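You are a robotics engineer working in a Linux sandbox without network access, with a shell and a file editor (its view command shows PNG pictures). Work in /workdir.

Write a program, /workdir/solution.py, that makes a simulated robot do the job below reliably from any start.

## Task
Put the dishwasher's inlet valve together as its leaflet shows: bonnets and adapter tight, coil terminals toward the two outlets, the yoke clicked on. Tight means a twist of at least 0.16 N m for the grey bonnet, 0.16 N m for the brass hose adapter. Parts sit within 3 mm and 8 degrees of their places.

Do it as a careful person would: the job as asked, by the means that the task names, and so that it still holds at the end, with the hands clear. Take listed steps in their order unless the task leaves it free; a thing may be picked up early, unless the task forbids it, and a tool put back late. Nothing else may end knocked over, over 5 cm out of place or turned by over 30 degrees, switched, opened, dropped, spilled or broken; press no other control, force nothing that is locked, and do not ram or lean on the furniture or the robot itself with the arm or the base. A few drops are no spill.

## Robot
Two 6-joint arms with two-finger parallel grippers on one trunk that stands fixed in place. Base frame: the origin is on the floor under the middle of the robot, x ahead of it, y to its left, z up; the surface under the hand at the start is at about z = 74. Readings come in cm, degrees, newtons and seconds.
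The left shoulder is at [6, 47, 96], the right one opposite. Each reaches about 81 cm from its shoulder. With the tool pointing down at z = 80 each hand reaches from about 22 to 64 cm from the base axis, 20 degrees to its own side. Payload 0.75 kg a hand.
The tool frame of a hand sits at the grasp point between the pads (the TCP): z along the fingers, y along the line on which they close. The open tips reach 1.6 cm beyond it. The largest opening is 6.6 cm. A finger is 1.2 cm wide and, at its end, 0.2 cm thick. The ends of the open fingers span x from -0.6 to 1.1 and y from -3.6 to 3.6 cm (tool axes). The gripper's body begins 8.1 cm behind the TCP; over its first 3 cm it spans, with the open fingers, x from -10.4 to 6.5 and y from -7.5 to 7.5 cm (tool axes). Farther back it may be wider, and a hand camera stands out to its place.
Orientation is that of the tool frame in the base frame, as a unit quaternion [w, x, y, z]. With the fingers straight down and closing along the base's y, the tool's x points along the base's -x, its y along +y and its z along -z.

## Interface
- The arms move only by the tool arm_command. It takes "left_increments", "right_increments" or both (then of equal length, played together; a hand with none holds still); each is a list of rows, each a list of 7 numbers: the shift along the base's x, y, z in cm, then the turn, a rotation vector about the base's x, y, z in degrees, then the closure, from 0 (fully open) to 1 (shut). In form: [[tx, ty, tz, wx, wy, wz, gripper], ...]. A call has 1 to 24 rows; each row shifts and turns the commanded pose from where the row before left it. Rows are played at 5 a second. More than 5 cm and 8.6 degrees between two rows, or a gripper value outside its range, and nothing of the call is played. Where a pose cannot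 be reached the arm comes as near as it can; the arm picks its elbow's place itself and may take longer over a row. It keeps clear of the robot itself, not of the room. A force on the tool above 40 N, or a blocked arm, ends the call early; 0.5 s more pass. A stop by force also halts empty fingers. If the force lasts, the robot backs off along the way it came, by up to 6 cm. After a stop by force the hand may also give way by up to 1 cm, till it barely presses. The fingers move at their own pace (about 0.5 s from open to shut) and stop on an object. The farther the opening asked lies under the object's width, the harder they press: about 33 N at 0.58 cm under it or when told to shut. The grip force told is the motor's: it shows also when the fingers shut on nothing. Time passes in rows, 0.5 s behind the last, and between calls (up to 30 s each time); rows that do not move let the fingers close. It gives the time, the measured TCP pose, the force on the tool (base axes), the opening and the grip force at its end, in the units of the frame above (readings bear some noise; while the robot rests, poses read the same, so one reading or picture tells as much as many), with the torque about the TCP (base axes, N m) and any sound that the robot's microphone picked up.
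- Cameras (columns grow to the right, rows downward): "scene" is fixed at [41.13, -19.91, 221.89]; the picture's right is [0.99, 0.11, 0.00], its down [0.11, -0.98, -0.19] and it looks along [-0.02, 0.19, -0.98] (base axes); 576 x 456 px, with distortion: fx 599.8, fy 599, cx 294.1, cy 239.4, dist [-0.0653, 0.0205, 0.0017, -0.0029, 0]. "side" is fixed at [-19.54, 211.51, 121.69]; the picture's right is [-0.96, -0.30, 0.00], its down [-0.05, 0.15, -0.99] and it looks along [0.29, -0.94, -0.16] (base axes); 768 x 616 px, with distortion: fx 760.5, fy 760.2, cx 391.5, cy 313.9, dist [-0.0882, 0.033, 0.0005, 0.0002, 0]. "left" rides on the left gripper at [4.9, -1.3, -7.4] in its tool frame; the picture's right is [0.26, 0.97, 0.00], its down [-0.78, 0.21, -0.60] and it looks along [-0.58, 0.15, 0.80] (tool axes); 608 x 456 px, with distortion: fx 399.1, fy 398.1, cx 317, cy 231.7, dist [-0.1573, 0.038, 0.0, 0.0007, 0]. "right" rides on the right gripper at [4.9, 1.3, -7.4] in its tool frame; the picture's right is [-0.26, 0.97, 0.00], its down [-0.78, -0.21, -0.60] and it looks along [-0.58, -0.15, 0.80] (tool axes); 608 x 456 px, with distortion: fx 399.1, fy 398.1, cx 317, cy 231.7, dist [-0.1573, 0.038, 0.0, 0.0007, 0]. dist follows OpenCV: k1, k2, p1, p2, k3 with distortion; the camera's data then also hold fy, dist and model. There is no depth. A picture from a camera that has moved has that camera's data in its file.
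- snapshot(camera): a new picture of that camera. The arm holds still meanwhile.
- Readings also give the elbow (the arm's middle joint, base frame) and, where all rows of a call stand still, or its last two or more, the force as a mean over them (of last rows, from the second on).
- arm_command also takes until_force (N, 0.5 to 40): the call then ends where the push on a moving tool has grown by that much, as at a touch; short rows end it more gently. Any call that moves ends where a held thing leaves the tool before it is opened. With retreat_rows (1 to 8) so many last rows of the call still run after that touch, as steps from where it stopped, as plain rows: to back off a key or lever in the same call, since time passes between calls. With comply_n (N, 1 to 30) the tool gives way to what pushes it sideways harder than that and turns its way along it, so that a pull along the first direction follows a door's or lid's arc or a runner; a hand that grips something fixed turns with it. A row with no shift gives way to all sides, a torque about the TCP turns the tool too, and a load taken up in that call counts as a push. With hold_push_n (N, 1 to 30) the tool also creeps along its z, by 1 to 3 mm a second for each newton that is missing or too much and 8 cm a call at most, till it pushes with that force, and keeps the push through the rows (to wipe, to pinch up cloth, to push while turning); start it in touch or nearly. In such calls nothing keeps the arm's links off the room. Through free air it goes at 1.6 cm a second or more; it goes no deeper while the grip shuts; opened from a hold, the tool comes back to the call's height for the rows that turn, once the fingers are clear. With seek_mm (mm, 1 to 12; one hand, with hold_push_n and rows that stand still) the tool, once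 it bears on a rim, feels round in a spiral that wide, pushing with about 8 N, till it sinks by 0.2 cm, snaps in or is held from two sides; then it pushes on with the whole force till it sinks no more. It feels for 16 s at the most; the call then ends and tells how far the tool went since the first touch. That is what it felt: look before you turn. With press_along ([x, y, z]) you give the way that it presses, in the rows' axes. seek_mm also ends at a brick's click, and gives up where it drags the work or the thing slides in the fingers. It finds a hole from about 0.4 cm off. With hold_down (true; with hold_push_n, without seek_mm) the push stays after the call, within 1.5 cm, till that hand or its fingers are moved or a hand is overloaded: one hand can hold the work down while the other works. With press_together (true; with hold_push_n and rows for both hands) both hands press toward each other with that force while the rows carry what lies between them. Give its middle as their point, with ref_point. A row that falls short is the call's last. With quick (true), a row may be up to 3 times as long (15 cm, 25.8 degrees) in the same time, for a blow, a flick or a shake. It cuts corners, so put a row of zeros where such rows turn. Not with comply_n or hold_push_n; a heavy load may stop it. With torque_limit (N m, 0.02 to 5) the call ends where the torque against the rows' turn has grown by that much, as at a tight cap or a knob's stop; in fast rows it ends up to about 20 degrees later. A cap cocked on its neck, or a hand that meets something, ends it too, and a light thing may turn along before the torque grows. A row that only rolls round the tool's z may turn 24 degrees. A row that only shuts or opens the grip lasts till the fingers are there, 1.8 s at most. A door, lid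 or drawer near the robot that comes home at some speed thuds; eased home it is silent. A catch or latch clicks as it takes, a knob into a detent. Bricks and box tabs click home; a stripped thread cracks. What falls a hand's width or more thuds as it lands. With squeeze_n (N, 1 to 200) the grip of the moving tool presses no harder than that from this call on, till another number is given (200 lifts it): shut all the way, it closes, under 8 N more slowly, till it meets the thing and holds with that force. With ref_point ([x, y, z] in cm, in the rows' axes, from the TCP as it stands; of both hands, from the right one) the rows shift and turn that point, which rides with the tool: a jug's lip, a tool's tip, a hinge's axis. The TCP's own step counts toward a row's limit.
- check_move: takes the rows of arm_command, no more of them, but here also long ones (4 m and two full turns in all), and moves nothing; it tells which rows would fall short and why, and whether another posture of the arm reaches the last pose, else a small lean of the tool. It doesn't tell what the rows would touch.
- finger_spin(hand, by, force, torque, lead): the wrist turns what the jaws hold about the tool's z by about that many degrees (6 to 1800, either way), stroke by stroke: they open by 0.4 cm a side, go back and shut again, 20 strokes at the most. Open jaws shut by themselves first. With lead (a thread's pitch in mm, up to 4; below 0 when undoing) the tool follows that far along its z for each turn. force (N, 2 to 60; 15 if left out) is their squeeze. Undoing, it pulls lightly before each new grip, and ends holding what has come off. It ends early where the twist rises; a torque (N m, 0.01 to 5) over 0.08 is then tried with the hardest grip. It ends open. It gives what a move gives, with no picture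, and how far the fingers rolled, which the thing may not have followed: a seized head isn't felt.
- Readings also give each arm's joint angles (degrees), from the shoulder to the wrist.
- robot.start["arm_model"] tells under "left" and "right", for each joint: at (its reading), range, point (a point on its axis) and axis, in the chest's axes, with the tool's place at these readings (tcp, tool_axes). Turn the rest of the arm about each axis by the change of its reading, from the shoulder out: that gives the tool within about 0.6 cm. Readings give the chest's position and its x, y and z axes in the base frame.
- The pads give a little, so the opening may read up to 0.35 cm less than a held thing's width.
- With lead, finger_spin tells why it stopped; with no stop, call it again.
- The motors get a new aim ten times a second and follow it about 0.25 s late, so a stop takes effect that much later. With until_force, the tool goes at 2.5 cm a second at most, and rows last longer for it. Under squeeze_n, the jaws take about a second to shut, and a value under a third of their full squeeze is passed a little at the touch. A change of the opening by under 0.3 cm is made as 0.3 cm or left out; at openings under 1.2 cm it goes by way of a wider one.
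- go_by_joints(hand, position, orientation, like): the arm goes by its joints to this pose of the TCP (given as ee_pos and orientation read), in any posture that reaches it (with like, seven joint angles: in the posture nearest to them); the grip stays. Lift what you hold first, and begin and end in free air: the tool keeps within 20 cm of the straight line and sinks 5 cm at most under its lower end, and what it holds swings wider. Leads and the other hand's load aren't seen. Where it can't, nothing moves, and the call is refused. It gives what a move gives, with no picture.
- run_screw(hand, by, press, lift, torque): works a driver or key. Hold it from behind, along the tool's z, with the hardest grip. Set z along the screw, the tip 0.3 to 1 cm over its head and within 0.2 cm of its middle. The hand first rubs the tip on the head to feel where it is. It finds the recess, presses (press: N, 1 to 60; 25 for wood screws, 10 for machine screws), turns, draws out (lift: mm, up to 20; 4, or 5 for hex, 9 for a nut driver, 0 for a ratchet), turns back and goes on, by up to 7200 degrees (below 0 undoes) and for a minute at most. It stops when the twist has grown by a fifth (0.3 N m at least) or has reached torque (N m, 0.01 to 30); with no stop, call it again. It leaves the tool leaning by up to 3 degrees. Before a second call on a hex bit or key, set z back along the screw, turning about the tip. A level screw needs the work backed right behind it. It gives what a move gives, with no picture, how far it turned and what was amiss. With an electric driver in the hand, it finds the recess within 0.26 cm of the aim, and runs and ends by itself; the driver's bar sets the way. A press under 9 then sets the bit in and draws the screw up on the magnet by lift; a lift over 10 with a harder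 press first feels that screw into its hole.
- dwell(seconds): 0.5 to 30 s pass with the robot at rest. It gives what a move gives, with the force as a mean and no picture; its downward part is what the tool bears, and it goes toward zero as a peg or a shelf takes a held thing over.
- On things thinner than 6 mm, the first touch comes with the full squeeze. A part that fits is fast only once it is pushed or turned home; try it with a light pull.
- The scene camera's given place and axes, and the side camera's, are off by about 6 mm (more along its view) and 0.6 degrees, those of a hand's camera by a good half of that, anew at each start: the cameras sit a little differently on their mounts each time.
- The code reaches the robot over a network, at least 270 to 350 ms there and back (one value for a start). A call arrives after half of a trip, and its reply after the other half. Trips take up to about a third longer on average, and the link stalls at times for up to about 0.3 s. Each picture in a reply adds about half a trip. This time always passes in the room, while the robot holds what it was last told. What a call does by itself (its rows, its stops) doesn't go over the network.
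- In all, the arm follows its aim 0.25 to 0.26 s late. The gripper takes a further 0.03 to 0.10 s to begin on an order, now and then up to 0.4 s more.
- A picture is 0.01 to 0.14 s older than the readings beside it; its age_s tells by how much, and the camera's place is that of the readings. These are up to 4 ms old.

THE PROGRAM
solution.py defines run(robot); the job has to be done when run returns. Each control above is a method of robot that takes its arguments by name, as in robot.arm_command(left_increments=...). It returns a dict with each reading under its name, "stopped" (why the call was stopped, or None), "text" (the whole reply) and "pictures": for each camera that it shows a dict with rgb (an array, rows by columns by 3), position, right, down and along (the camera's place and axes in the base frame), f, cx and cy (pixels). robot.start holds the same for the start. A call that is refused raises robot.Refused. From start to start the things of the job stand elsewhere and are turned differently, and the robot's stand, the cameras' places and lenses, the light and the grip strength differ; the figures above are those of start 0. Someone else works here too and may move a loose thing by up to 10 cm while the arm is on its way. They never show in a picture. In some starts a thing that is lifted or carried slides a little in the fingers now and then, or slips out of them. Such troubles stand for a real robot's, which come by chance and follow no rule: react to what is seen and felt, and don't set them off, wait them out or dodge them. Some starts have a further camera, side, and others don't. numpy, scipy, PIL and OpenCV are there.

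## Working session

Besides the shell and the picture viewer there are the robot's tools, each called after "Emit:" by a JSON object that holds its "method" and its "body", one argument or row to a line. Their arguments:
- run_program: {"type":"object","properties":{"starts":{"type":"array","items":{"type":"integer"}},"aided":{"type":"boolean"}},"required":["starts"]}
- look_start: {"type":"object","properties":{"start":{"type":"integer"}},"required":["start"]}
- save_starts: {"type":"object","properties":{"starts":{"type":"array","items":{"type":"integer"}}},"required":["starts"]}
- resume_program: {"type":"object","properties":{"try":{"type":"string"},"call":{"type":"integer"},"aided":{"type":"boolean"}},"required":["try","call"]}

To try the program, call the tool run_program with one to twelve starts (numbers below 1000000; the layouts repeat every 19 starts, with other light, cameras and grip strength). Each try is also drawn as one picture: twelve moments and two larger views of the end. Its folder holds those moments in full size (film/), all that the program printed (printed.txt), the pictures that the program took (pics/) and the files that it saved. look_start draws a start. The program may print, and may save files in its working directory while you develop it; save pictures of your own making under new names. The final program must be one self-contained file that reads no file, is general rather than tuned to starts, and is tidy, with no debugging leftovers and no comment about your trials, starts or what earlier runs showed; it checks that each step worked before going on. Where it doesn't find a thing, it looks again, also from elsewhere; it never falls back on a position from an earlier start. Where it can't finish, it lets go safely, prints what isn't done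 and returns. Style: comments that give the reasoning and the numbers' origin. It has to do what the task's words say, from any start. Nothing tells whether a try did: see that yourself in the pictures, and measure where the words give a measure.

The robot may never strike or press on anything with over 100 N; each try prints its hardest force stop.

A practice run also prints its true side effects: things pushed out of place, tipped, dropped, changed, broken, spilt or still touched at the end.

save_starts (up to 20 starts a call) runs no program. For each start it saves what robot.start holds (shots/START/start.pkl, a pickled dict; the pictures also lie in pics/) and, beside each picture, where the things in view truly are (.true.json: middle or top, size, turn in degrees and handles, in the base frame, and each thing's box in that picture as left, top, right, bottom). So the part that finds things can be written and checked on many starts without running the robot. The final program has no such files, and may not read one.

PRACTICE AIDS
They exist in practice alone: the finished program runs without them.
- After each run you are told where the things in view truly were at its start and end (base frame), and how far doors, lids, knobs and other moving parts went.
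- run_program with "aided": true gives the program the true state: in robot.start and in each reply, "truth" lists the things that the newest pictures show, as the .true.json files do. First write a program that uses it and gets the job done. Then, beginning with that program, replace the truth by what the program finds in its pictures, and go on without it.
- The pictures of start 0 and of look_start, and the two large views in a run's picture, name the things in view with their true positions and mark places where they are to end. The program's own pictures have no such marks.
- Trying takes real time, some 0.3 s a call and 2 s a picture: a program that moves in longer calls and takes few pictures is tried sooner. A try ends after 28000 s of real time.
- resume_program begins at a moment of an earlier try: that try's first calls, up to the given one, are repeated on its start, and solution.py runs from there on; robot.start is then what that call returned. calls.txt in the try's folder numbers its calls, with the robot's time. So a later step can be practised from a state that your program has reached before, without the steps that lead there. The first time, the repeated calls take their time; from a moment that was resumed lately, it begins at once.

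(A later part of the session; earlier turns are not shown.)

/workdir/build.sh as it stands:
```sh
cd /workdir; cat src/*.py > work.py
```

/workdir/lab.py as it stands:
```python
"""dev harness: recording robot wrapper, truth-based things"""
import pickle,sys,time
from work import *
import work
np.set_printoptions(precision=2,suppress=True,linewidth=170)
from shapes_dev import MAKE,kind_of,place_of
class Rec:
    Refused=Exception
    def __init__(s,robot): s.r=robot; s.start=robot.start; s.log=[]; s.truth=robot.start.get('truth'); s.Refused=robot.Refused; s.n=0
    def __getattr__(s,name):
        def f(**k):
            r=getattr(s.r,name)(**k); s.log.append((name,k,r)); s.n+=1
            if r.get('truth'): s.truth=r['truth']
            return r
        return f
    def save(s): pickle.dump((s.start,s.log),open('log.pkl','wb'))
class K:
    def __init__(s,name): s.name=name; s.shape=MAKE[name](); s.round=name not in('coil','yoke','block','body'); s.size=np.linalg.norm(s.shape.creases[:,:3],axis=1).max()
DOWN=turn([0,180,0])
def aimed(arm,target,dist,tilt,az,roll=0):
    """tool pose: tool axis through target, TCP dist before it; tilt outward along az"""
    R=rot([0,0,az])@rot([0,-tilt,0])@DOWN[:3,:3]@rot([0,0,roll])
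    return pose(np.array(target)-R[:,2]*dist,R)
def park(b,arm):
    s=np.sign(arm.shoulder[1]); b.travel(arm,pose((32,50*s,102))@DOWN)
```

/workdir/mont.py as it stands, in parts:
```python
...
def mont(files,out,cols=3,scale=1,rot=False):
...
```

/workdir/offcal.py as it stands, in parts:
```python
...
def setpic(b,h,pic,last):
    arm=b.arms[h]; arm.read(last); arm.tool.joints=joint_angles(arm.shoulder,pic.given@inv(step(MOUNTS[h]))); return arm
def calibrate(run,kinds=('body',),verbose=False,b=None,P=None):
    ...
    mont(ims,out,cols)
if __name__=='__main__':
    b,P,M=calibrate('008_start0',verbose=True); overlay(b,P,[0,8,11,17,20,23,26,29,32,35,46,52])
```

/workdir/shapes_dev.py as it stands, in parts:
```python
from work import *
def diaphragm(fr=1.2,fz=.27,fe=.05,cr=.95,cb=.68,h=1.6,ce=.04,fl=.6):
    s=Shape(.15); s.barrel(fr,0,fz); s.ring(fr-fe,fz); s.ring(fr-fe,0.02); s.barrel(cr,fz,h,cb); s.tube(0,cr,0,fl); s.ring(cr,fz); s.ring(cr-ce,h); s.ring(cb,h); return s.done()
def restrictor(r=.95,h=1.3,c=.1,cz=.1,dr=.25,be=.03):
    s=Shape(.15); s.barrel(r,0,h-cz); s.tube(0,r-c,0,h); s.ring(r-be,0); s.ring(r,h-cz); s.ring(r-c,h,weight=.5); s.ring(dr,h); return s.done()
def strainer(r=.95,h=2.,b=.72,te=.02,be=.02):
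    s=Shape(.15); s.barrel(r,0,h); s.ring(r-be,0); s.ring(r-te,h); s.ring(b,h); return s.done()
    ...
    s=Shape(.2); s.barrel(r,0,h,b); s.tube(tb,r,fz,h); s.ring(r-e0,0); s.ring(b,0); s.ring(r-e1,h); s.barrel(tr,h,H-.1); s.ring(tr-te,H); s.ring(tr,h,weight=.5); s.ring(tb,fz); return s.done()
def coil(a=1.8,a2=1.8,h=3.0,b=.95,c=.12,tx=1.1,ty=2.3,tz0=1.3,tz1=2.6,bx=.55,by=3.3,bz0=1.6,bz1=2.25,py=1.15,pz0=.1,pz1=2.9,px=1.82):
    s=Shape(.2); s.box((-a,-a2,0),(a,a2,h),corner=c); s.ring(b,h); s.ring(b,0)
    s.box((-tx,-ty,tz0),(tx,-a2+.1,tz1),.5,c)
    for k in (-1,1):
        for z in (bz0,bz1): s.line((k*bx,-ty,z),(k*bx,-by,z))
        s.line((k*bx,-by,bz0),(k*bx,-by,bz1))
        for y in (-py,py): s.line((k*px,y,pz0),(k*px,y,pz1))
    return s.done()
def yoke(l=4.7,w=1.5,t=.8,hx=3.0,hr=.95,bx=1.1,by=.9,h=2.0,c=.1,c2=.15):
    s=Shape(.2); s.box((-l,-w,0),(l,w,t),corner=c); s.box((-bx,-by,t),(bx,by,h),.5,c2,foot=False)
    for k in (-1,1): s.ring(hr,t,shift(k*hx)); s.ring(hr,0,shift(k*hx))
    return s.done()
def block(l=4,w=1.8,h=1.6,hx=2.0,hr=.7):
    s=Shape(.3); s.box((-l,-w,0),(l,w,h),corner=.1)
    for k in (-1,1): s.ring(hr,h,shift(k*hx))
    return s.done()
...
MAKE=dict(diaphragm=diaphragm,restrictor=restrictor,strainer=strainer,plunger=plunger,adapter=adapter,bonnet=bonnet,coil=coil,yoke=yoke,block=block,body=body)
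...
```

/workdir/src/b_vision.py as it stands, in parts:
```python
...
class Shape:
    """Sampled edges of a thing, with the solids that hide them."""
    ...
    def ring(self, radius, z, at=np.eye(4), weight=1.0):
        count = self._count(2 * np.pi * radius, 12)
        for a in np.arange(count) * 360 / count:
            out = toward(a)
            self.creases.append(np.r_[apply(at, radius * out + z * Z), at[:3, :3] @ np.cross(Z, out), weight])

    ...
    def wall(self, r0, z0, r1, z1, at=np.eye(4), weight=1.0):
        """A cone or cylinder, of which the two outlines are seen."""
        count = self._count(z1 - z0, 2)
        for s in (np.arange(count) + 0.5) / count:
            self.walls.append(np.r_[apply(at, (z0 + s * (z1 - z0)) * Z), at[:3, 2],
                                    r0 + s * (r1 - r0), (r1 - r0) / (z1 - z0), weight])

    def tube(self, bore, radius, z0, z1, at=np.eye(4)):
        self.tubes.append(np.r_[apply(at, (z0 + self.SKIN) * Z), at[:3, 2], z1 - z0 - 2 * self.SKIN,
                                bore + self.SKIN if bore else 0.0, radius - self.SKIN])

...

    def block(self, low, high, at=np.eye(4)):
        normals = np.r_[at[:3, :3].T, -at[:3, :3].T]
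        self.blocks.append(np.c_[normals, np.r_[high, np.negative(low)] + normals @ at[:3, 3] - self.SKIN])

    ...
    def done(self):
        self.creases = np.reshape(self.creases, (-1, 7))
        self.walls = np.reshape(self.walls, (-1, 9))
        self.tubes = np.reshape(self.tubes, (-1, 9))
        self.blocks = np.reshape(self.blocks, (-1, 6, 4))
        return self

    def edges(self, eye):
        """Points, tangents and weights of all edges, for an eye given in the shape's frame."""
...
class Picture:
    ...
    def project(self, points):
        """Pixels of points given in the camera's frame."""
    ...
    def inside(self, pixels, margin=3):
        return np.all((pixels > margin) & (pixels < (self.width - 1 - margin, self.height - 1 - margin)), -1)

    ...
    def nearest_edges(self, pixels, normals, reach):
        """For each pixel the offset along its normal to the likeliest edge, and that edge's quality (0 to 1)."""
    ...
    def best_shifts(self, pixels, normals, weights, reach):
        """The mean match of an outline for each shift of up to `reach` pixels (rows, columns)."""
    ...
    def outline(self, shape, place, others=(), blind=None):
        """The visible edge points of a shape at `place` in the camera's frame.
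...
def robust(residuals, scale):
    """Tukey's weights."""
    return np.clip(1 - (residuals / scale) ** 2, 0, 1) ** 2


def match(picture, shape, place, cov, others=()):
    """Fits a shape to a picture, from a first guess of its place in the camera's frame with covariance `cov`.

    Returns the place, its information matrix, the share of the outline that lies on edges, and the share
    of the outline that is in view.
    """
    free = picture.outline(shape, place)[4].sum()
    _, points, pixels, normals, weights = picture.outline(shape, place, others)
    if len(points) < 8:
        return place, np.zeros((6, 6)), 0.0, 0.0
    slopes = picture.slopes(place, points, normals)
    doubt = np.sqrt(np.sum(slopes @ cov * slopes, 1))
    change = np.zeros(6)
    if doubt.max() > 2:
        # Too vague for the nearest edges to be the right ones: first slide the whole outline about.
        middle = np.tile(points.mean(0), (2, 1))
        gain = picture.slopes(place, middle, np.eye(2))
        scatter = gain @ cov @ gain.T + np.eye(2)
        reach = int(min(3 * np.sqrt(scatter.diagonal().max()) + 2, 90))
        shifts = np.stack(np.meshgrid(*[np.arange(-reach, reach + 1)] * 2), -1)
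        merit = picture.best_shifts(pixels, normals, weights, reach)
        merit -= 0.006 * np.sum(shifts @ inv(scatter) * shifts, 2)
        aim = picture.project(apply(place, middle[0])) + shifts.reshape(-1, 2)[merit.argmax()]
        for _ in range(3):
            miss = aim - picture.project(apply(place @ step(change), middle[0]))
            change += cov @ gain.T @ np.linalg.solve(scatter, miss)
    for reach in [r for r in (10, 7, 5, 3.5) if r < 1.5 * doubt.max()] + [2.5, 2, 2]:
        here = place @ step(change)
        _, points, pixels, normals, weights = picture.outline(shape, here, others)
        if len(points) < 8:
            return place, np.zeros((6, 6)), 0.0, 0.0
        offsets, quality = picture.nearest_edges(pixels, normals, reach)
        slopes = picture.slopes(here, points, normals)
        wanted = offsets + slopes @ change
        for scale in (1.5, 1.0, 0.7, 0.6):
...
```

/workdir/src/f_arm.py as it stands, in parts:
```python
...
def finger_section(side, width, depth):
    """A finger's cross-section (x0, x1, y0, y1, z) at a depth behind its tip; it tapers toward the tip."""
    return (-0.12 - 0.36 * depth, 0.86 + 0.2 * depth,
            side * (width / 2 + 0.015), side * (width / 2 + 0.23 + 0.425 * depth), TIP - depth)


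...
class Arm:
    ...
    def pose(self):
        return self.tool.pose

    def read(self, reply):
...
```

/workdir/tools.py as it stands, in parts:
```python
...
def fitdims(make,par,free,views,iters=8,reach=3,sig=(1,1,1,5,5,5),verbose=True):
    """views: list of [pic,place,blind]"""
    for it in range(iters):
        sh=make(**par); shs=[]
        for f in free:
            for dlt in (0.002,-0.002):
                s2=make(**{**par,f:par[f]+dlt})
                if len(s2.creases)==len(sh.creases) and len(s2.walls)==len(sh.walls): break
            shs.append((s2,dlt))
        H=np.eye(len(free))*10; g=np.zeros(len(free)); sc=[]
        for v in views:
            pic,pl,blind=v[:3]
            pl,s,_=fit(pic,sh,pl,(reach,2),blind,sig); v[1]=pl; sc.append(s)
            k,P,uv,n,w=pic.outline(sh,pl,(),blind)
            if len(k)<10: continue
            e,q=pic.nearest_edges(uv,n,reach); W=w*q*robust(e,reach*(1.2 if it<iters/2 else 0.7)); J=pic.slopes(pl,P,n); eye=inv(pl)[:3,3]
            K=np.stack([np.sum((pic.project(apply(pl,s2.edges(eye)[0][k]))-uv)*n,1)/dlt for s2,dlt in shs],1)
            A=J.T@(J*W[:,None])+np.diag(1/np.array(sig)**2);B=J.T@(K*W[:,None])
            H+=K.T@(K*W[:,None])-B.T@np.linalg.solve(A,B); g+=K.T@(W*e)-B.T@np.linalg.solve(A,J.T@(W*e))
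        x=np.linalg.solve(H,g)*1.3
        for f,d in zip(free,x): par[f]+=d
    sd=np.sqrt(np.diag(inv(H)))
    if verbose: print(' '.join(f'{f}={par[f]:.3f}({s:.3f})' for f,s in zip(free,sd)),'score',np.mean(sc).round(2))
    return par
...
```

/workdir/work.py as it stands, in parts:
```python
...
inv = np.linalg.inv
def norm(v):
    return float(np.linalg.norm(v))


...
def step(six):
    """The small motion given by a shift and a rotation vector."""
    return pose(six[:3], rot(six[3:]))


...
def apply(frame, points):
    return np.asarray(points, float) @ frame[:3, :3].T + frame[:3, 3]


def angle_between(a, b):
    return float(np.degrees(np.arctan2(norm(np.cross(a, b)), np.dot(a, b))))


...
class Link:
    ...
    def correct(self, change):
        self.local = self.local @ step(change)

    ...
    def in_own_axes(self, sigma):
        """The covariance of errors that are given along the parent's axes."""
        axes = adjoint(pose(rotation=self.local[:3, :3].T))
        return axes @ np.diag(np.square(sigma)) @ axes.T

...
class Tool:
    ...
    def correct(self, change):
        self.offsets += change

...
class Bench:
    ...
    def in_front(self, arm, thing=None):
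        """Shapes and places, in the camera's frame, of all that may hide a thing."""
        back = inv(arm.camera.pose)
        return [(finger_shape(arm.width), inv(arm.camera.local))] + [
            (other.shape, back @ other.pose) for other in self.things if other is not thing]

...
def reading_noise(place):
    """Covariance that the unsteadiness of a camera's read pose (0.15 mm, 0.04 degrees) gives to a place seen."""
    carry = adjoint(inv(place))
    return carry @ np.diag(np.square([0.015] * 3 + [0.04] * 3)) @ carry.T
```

View /workdir/v/a.png

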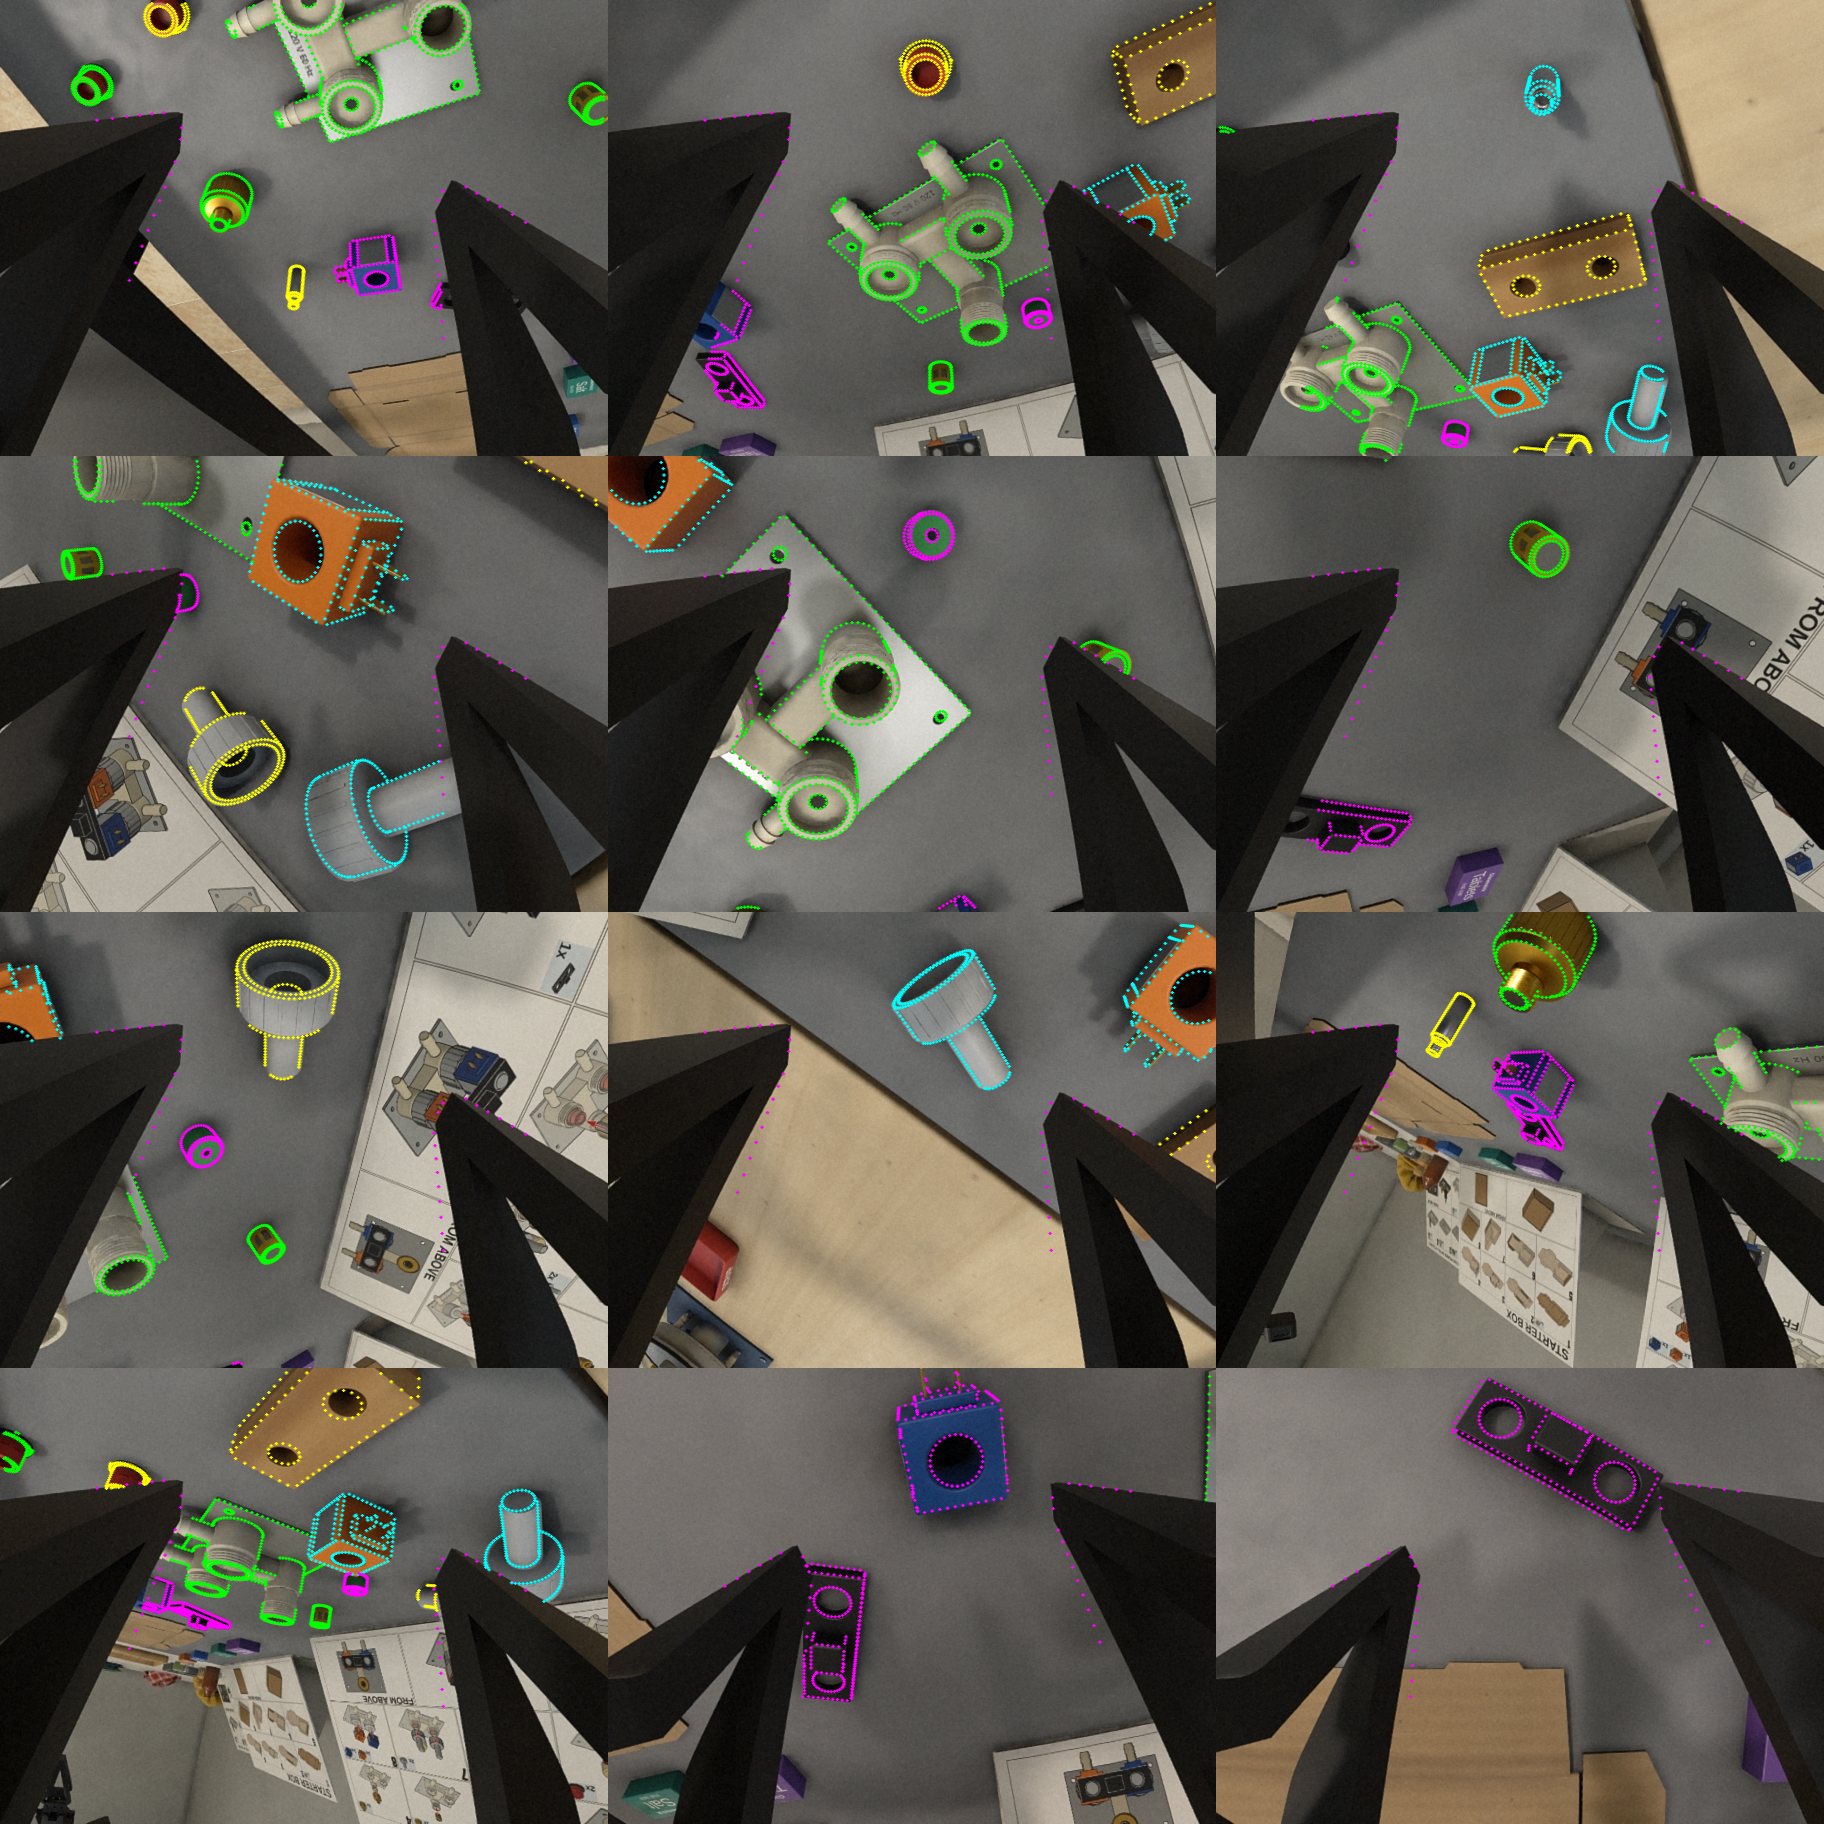

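```bash
cd /workdir && python3 - <<'E'
s=open('src/f_arm.py').read()
s=s.replace("side * (width / 2 + 0.015), side","side * (width / 2 + 0.012 + 0.1 * depth), side")
open('src/f_arm.py','w').write(s)
s=open('src/b_vision.py').read()
a=s.index("def match(picture")
s=s[:a]+'''def rough_match(picture, shape, place, cov, others):
    """The likeliest change of a place that is too vague for the nearest edges to be the right ones.

    The outline is slid about as a whole, for a few values of what else changes it most (as a rule its turn).
    """
    _, points, _, normals, _ = picture.outline(shape, place, others)
    middle = np.tile(points.mean(0), (2, 1))
    gain, slopes = picture.slopes(place, middle, np.eye(2)), picture.slopes(place, points, normals)
    scatter = gain @ cov @ gain.T + np.eye(2)
    by_shift = cov @ gain.T @ inv(scatter)
    remaining = cov - by_shift @ gain @ cov
    sizes, modes = np.linalg.eigh(slopes @ remaining @ slopes.T if len(points) < 6 else
                                  remaining @ slopes.T @ slopes @ remaining)
    mode = modes[:, -1] / np.sqrt(modes[:, -1] @ np.linalg.solve(remaining + 1e-9 * np.eye(6), modes[:, -1]))
    count = min(int(np.sqrt(np.mean((slopes @ mode) ** 2)) * 1.2), 7)
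    reach = int(min(3 * np.sqrt(scatter.diagonal().max()) + 2, 90))
    shifts = np.stack(np.meshgrid(*[np.arange(-reach, reach + 1)] * 2), -1)
    unlikely = np.sum(shifts @ inv(scatter) * shifts, 2)
    best = (-np.inf, np.zeros(6), np.zeros(2))
    for sigmas in np.arange(-count, count + 1) * 2.5 / (count + 0.5):
        _, _, pixels, normals, weights = picture.outline(shape, place @ step(sigmas * mode), others)
        merit = picture.best_shifts(pixels, normals, weights, reach) - 0.006 * (unlikely + sigmas ** 2)
        if merit.max() > best[0]:
            best = (merit.max(), sigmas * mode, shifts.reshape(-1, 2)[merit.argmax()])
    _, change, moved = best
    aim = picture.project(apply(place @ step(change), middle[0])) + moved
    for _ in range(3):
        change = change + by_shift @ (aim - picture.project(apply(place @ step(change), middle[0])))
    return change


'''+s[a:]
s=s.replace('''    sizes, modes = np.linalg.eigh(slopes @ remaining @ slopes.T if len(points) < 6 else
                                  remaining @ slopes.T @ slopes @ remaining)
    mode = modes[:, -1] / np.sqrt(modes[:, -1] @ np.linalg.solve(remaining + 1e-9 * np.eye(6), modes[:, -1]))
    count = min(int(np.sqrt(np.mean((slopes @ mode) ** 2)) * 1.2), 7)
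''','''    root = np.linalg.cholesky(remaining + 1e-8 * np.eye(6))
    _, sizes, modes = np.linalg.svd(slopes @ root, full_matrices=False)
    mode, count = root @ modes[0], min(int(1.2 * sizes[0] / np.sqrt(len(points))), 7)
''')
a=s.index("    change = np.zeros(6)\n    if doubt.max() > 2:"); e=s.index("    for reach in [r for r in (10")
s=s[:a]+"    change = rough_match(picture, shape, place, cov, others) if doubt.max() > 2 else np.zeros(6)\n"+s[e:]
s=s.replace("for reach in [r for r in (10, 7, 5, 3.5) if r < 1.5 * doubt.max()]","for reach in [r for r in (8, 6, 4.5, 3.5) if r < doubt.max()]")
open('src/b_vision.py','w').write(s)
E
sh build.sh
cat > fitparts.py <<'E'
from offcal import *
import inspect
def defaults(f): return {k:v.default for k,v in inspect.signature(f).parameters.items()}
def fitkind(sets,name,par,free,maxd=24,iters=10):
    make=MAKE[name]; things=[(b,P,t) for b,P in sets for t in b.things if t.kind.name==name]
    for it in range(iters):
        sh=make(**par); shs=[]
        for f in free:
            for dlt in (0.002,-0.002):
                s2=make(**{**par,f:par[f]+dlt})
                if len(s2.creases)==len(sh.creases) and len(s2.walls)==len(sh.walls): break
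            shs.append((s2,dlt))
        n=len(free); N=n+6*len(things); H=np.eye(N)*10; g=np.zeros(N); sc=[]; reach=(6,5,4,3,3,2.5)[it] if it<6 else 2
        for j,(b,P,t) in enumerate(things):
            t.shape=t.kind.shape=sh; ix=np.r_[np.arange(n),n+6*j+np.arange(6)]
            lying=abs(t.pose[2,2])<.9
            H[n+6*j:n+6*j+6,n+6*j:n+6*j+6]+=inv(t.in_own_axes([1,1,.2 if lying else .003,2 if lying else .02,2 if lying else .02,3]))
            for h,pic,last,_ in P:
                arm=setpic(b,h,pic,last); pl=inv(arm.camera.pose)@t.pose
                if pl[2,3]<3 or norm(pl[:3,3])>maxd: continue
                k,Pt,uv,nn,w=pic.outline(sh,pl,b.in_front(arm,t))
                if len(k)<25: continue
                e,q=pic.nearest_edges(uv,nn,reach); W=w*q*robust(e,reach*1.1); J=pic.slopes(pl,Pt,nn); eye=inv(pl)[:3,3]
                sc.append((w*q*robust(e,2)).sum()/w.sum())
                Kk=np.c_[np.stack([np.sum((pic.project(apply(pl,s2.edges(eye)[0][k]))-uv)*nn,1)/dlt for s2,dlt in shs],1),J]
                A=J.T@(J*W[:,None])+inv(reading_noise(pl))*4; B=J.T@(Kk*W[:,None])
                H[np.ix_(ix,ix)]+=Kk.T@(Kk*W[:,None])-B.T@np.linalg.solve(A,B); g[ix]+=Kk.T@(W*e)-B.T@np.linalg.solve(A,J.T@(W*e))
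        x=np.linalg.solve(H,g)*1.2
        for f,d in zip(free,x): par[f]+=d
        for j,(b,P,t) in enumerate(things): t.correct(x[n+6*j:n+6*j+6])
    sd=np.sqrt(np.diag(inv(H)))
    for b,P,t in things: t.shape=t.kind.shape=make(**par)
    print(name,len(sc),'views',np.mean(sc).round(2),','.join(f'{f}={par[f]:.3f}'+('?' if s>.03 else '') for f,s in zip(free,sd)),[(t.pose[:3,3].round(2),round(angle_between(t.pose[:3,2],Z),1)) for b,P,t in things])
    return par
def closeups(b,P,name,n=4,size=380):
    L=[]
    for i,(h,pic,last,_) in enumerate(P):
        arm=setpic(b,h,pic,last)
        for t in b.things:
            if t.kind.name==name:
                pl=inv(arm.camera.pose)@t.pose; uv=pic.outline(t.shape,pl,b.in_front(arm,t))[2]; al=pic.outline(t.shape,pl)[2]
                if len(uv)>25 and len(uv)>.9*len(al) and pic.inside(uv,8).all(): L.append((norm(pl[:3,3]),i,t,uv))
    ims=[]
    for d,i,t,uv in sorted(L,key=lambda x:x[0])[:n]:
        pic=P[i][1]; c=(uv.max(0)+uv.min(0))/2; r=np.ptp(uv,axis=0).max()/2+8; k=size/2/r
        im=cv2.warpAffine(pic.rgb[:,:,::-1],np.array([[k,0,size/2-k*c[0]],[0,k,size/2-k*c[1]]]),(size,size),flags=cv2.INTER_CUBIC); im=(255*(im/255.)**.7).astype(np.uint8)
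        for u in uv: cv2.circle(im,tuple(np.round(((u-c)*k+size/2)*16).astype(int)),20,(255,0,255),-1,cv2.LINE_AA,4)
        ims.append(im)
    return ims
if __name__=='__main__':
    b,P,M=calibrate('008_start0'); ims=[]
    for name,f in MAKE.items():
        par=defaults(f); fixed=dict(diaphragm='fl',body='bz jz',coil='pz0 pz1',adapter='b nz',bonnet='').get(name,'').split()
        fitkind([(b,P)],name,par,[k for k in par if k not in fixed]); ims+=closeups(b,P,name,2 if name in('body','block') else 3 if name in ('restrictor','strainer') else 4,316)
    mont(ims,'v/a.png',6)
E
python3 fitparts.py
```

```text
 left [ 0.11 -0.11 -0.63 -0.83  0.41 -1.7 ] [-0.09  0.12 -0.01  0.13  0.34  0.06] [ 0.03 -0.06  0.51 -0.1   0.21 -0.23]

 right [ 0.09 -0.54  0.11 -1.22  2.5   0.39] [ 0.93  0.3   0.05 -0.54  0.12  0.04] [-0.08  0.07 -0.12 -0.27  0.28 -0.05]
diaphragm 12 views 0.75 fr=1.201,fz=0.098,fe=-0.007,cr=0.940,cb=0.668,h=1.507,ce=-0.008 [(array([31.32, 17.27, 74.04]), 0.1), (array([24.38, 15.83, 74.  ]), 0.0)]
restrictor 7 views 0.84 r=0.954,h=1.309,c=0.004,cz=0.066,dr=0.236,be=0.140? [(array([50.45, 14.12, 73.95]), 0.0)]
strainer 5 views 0.93 r=0.957,h=1.985,b=0.740,te=-0.013,be=0.068? [(array([53.51,  3.67, 74.  ]), 0.0)]
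plunger 9 views 0.56 r=0.591,h=3.188,c=0.192,cz=0.013,sr=0.330,H=3.878 [(array([28.52, 31.72, 74.  ]), 0.0), (array([29.32, -5.33, 74.01]), 0.1)]
adapter 8 views 0.74 r=1.717,h=2.174,r2=1.551,h2=2.530,nr=0.718,H=3.901,dr=0.557,be=0.066?,ne=0.160 [(array([28.14,  4.62, 74.  ]), 0.0)]
bonnet 17 views 0.78 r=2.146,h=2.008,b=1.720,tr=0.953,H=6.018,te=0.175,tb=0.000,fz=1.286,e0=0.047,e1=0.160 [(array([54.75, 23.16, 76.62]), 106.9), (array([53.1 , 28.11, 76.63]), 106.9)]
coil 18 views 0.72 a=1.833,a2=1.827,h=2.992,b=1.037,c=0.174,tx=1.119,ty=2.339,tz0=1.273?,tz1=2.602,bx=0.560,by=3.328,bz0=1.690,bz1=2.295,py=1.103,px=1.813 [(array([36.49, -5.43, 74.01]), 0.1), (array([44.07, 22.44, 74.  ]), 0.1)]
yoke 6 views 0.63 l=4.725,w=1.504,t=0.754,hx=3.010,hr=1.027,bx=1.084?,by=0.973?,h=1.918?,c=0.043?,c2=0.156? [(array([ 44.68, -14.83,  74.01]), 0.1)]
block 7 views 0.92 l=4.029,w=1.821,h=1.623,hx=2.202,hr=0.677 [(array([37.53, 28.82, 74.01]), 0.1)]
body 22 views 0.8 px=6.192,y0=-2.602,y1=7.387,pt=0.290,hx=5.206,hy0=-1.408,hy1=6.002,hr=0.276,sx=3.004,iy=5.411,sr=1.607,sb=1.284,sz=3.399,sf=2.830,dr=0.388,br=1.794,ir=1.259,ib=1.014,iz=4.986,jr=1.443,oz=1.229,orr=0.600,oy=-4.712,cw=1.067,cz=1.861,dw=0.970,dz=1.875,st=1.720,it=1.331,oe=0.508 [(array([39.25, 12.27, 74.  ]), 0.1)]
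```

View /workdir/v/a.png

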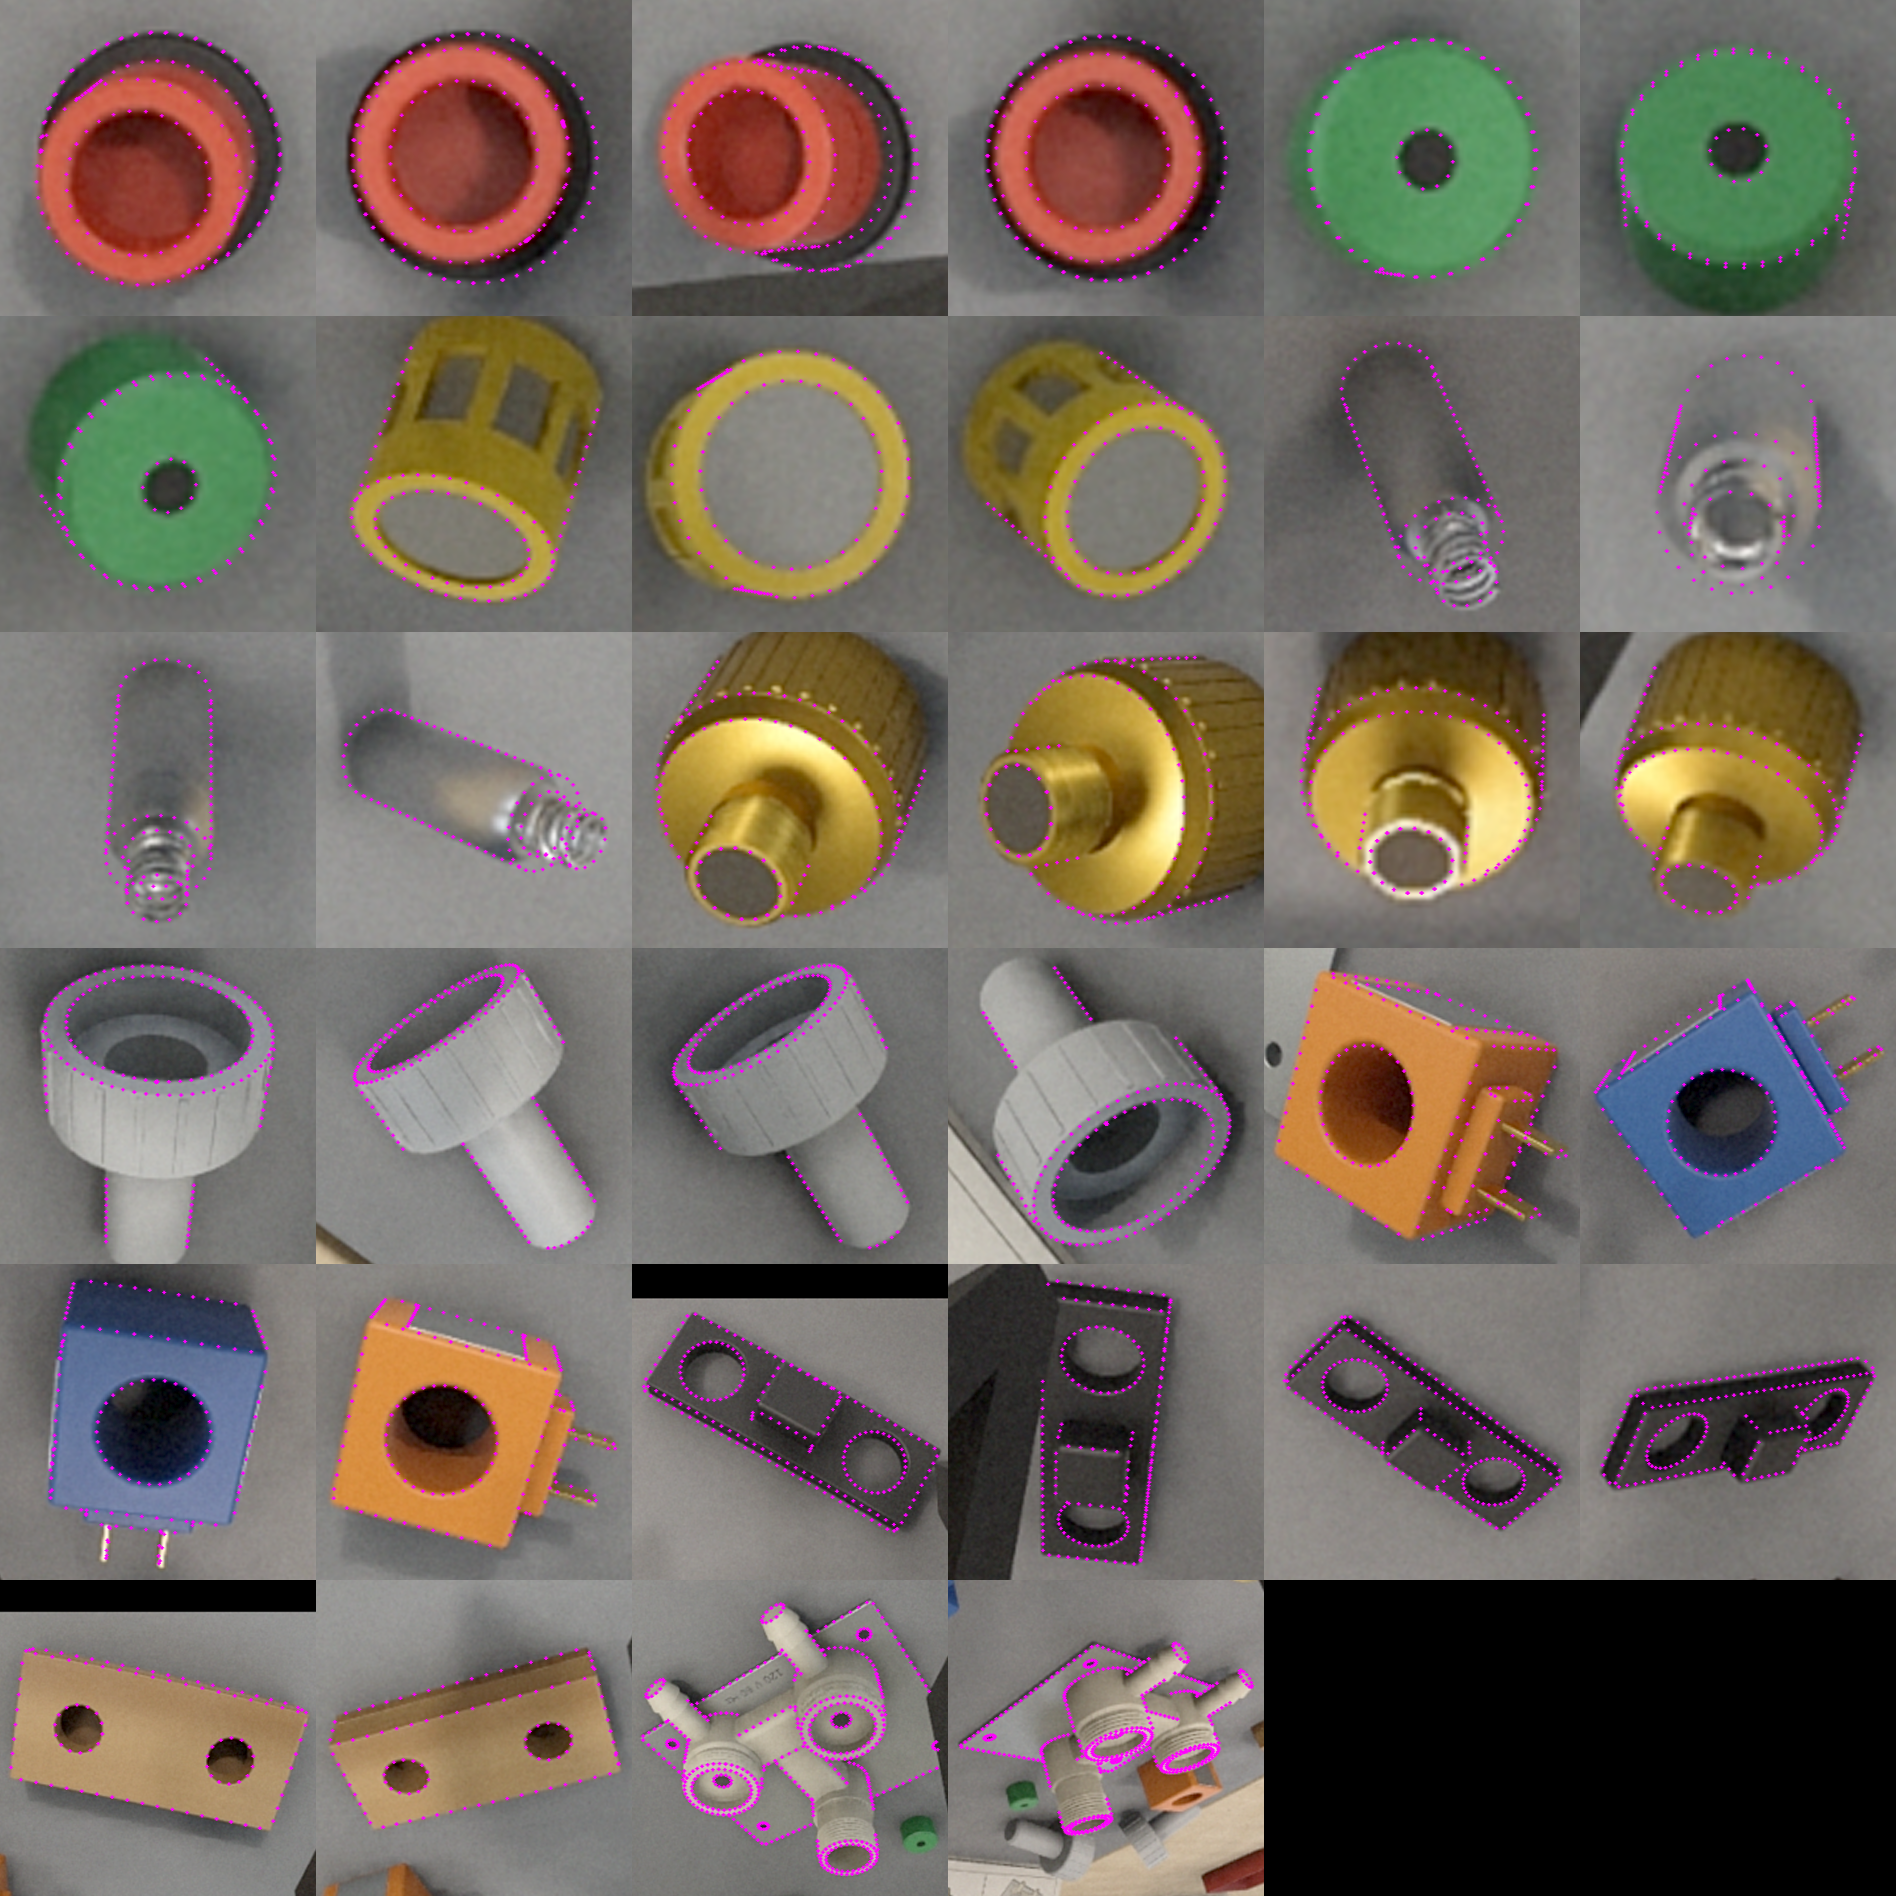

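```bash
cd /workdir && python3 - <<'E'
s=open('src/b_vision.py').read()
s=s.replace('''    def block(self, low''','''    def lathe(self, profile, bore=0.0, at=np.eye(4)):
        """A turned solid from rows of (radius, z, weight of the rim there), with a bore right through."""
        for radius, z, weight in profile:
            if weight:
                self.ring(radius, z, at, weight)
        for (r0, z0, _), (r1, z1, _) in zip(profile, profile[1:]):
            if z1 - z0 > 0.25 and r0 == r1:
                self.wall(r0, z0, r1, z1, at)
            if z1 - z0 > 2 * self.SKIN:
                self.tube(bore, min(r0, r1), z0, z1, at)

    def block(self, low''')
open('src/b_vision.py','w').write(s)
s=open('shapes_dev.py').read()
a=s.index('def diaphragm'); e=s.index('def coil')
s=s[:a]+'''def diaphragm(fr=1.19,f0=.05,fz=.27,cr=.94,cb=.67,h=1.56,H=1.6,cz=.3):
    s=Shape(.15); s.lathe([(fr,f0,1),(fr,fz,1)]); s.lathe([(cr,cz,1),(cr,h,1)],cb); s.tube(0,cr,cz,.6); s.ring(cb,H); return s.done()
def restrictor(r=.95,z0=.05,z1=1.22,r2=.87,h=1.3,dr=.24):
    s=Shape(.15); s.lathe([(r,z0,1),(r,z1,1)]); s.ring(dr,h); return s.done()
def strainer(r=.95,z0=.02,h=2.,b=.74,H=2.):
    s=Shape(.15); s.lathe([(r,z0,1),(r,h,1)]); s.ring(b,H); return s.done()
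def plunger(r=.6,z0=.03,h=3.0,r2=.45,h2=3.2,sr=.34,H=3.95):
    s=Shape(.15); s.lathe([(r,z0,.5),(r,h,.3),(r2,h2,.3)]); s.ring(sr,H,weight=2); s.wall(sr,h2,sr,H); return s.done()
def adapter(r=1.71,z0=.03,h=2.15,r2=1.55,h2=2.5,nr=.71,H=3.78,dr=.55,b=1.4,D=3.8):
    s=Shape(.2); s.lathe([(r,z0,1),(r,h,.5)],b); s.lathe([(r2,h,0),(r2,h2,1)]); s.lathe([(nr,2.9,0),(nr,H,.5)]); s.tube(0,.6,2.5,2.9); s.ring(dr,D); s.ring(b,0); return s.done()
def bonnet(r=2.13,z0=.03,h=1.97,b=1.73,tr=.95,H=5.92,tb=.72,fz=1.3):
    s=Shape(.2); s.lathe([(r,z0,1),(r,h,1)],b); s.tube(tb,r,1.3,h); s.ring(b,0); s.lathe([(tr,2.,.3),(tr,H,1)]); s.ring(tb,fz); return s.done()
'''+s[e:]
s=s.replace("a=1.8,a2=1.8,h=3.0,b=.95,c=.12,tx=1.1,ty=2.3,tz0=1.3,tz1=2.6,bx=.55,by=3.3,bz0=1.6,bz1=2.25,py=1.15","a=1.82,a2=1.82,h=3.0,b=1.03,c=.15,tx=1.1,ty=2.33,tz0=1.3,tz1=2.6,bx=.55,by=3.3,bz0=1.69,bz1=2.29,py=1.1").replace("hr=.95,bx","hr=1.03,bx").replace("hx=2.0,hr=.7","hx=2.2,hr=.68").replace("hy1=6.2","hy1=6.0")
open('shapes_dev.py','w').write(s)
s=open('fitparts.py').read()
s=s.replace("fixed=dict(diaphragm='fl',body='bz jz',coil='pz0 pz1',adapter='b nz',bonnet='')","fixed=dict(restrictor='r2',body='bz jz',coil='pz0 pz1',adapter='b',bonnet='')").replace("for name,f in MAKE.items():","for name,f in list(MAKE.items())[:6]+[('yoke',MAKE['yoke'])]:").replace("2 if name in('body','block') else 3 if name in ('restrictor','strainer') else 4,316)","2 if name in ('restrictor','strainer','yoke') else 3,316)").replace("maxd=24","maxd=30")
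open('fitparts.py','w').write(s)
E
sh build.sh; python3 fitparts.py
```

```text
 left [ 0.11 -0.1  -0.63 -0.83  0.41 -1.7 ] [-0.09  0.12 -0.    0.13  0.34  0.06] [ 0.03 -0.06  0.51 -0.1   0.21 -0.23]

 right [ 0.09 -0.57  0.12 -1.22  2.51  0.39] [ 0.93  0.3   0.06 -0.57  0.16  0.04] [-0.08  0.07 -0.12 -0.26  0.28 -0.05]
diaphragm 28 views 0.82 fr=1.207,f0=0.149,fz=0.149,cr=0.943,cb=0.662,h=1.599,H=1.597,cz=0.424 [(array([31.31, 17.28, 73.99]), 0.1), (array([24.38, 15.84, 74.01]), 0.0)]
restrictor 15 views 0.85 r=0.949,z0=0.138,z1=1.261,h=1.366,dr=0.232 [(array([50.45, 14.12, 73.95]), 0.0)]
strainer 11 views 0.89 r=0.963,z0=0.118,h=2.012,b=0.733,H=2.010 [(array([53.49,  3.67, 74.  ]), 0.0)]
plunger 14 views 0.62 r=0.593,z0=0.111,h=3.208,r2=0.386?,h2=3.107?,sr=0.332,H=3.913 [(array([28.51, 31.72, 74.  ]), 0.0), (array([29.31, -5.34, 74.  ]), 0.1)]
adapter 15 views 0.75 r=1.726,z0=0.129,h=2.149,r2=1.550,h2=2.523,nr=0.691,H=3.917,dr=0.550,D=3.896 [(array([28.14,  4.61, 74.  ]), 0.1)]
bonnet 24 views 0.63 r=2.117,z0=-0.019,h=1.950,b=1.730,tr=0.954,H=5.871,tb=0.631?,fz=1.450? [(array([54.79, 23.14, 76.58]), 106.8), (array([53.01, 28.11, 76.69]), 108.4)]
yoke 9 views 0.65 l=4.715,w=1.502,t=0.766,hx=3.007,hr=1.017,bx=1.084?,by=0.967?,h=1.925?,c=0.058,c2=0.156? [(array([ 44.66, -14.81,  74.03]), 0.1)]
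```

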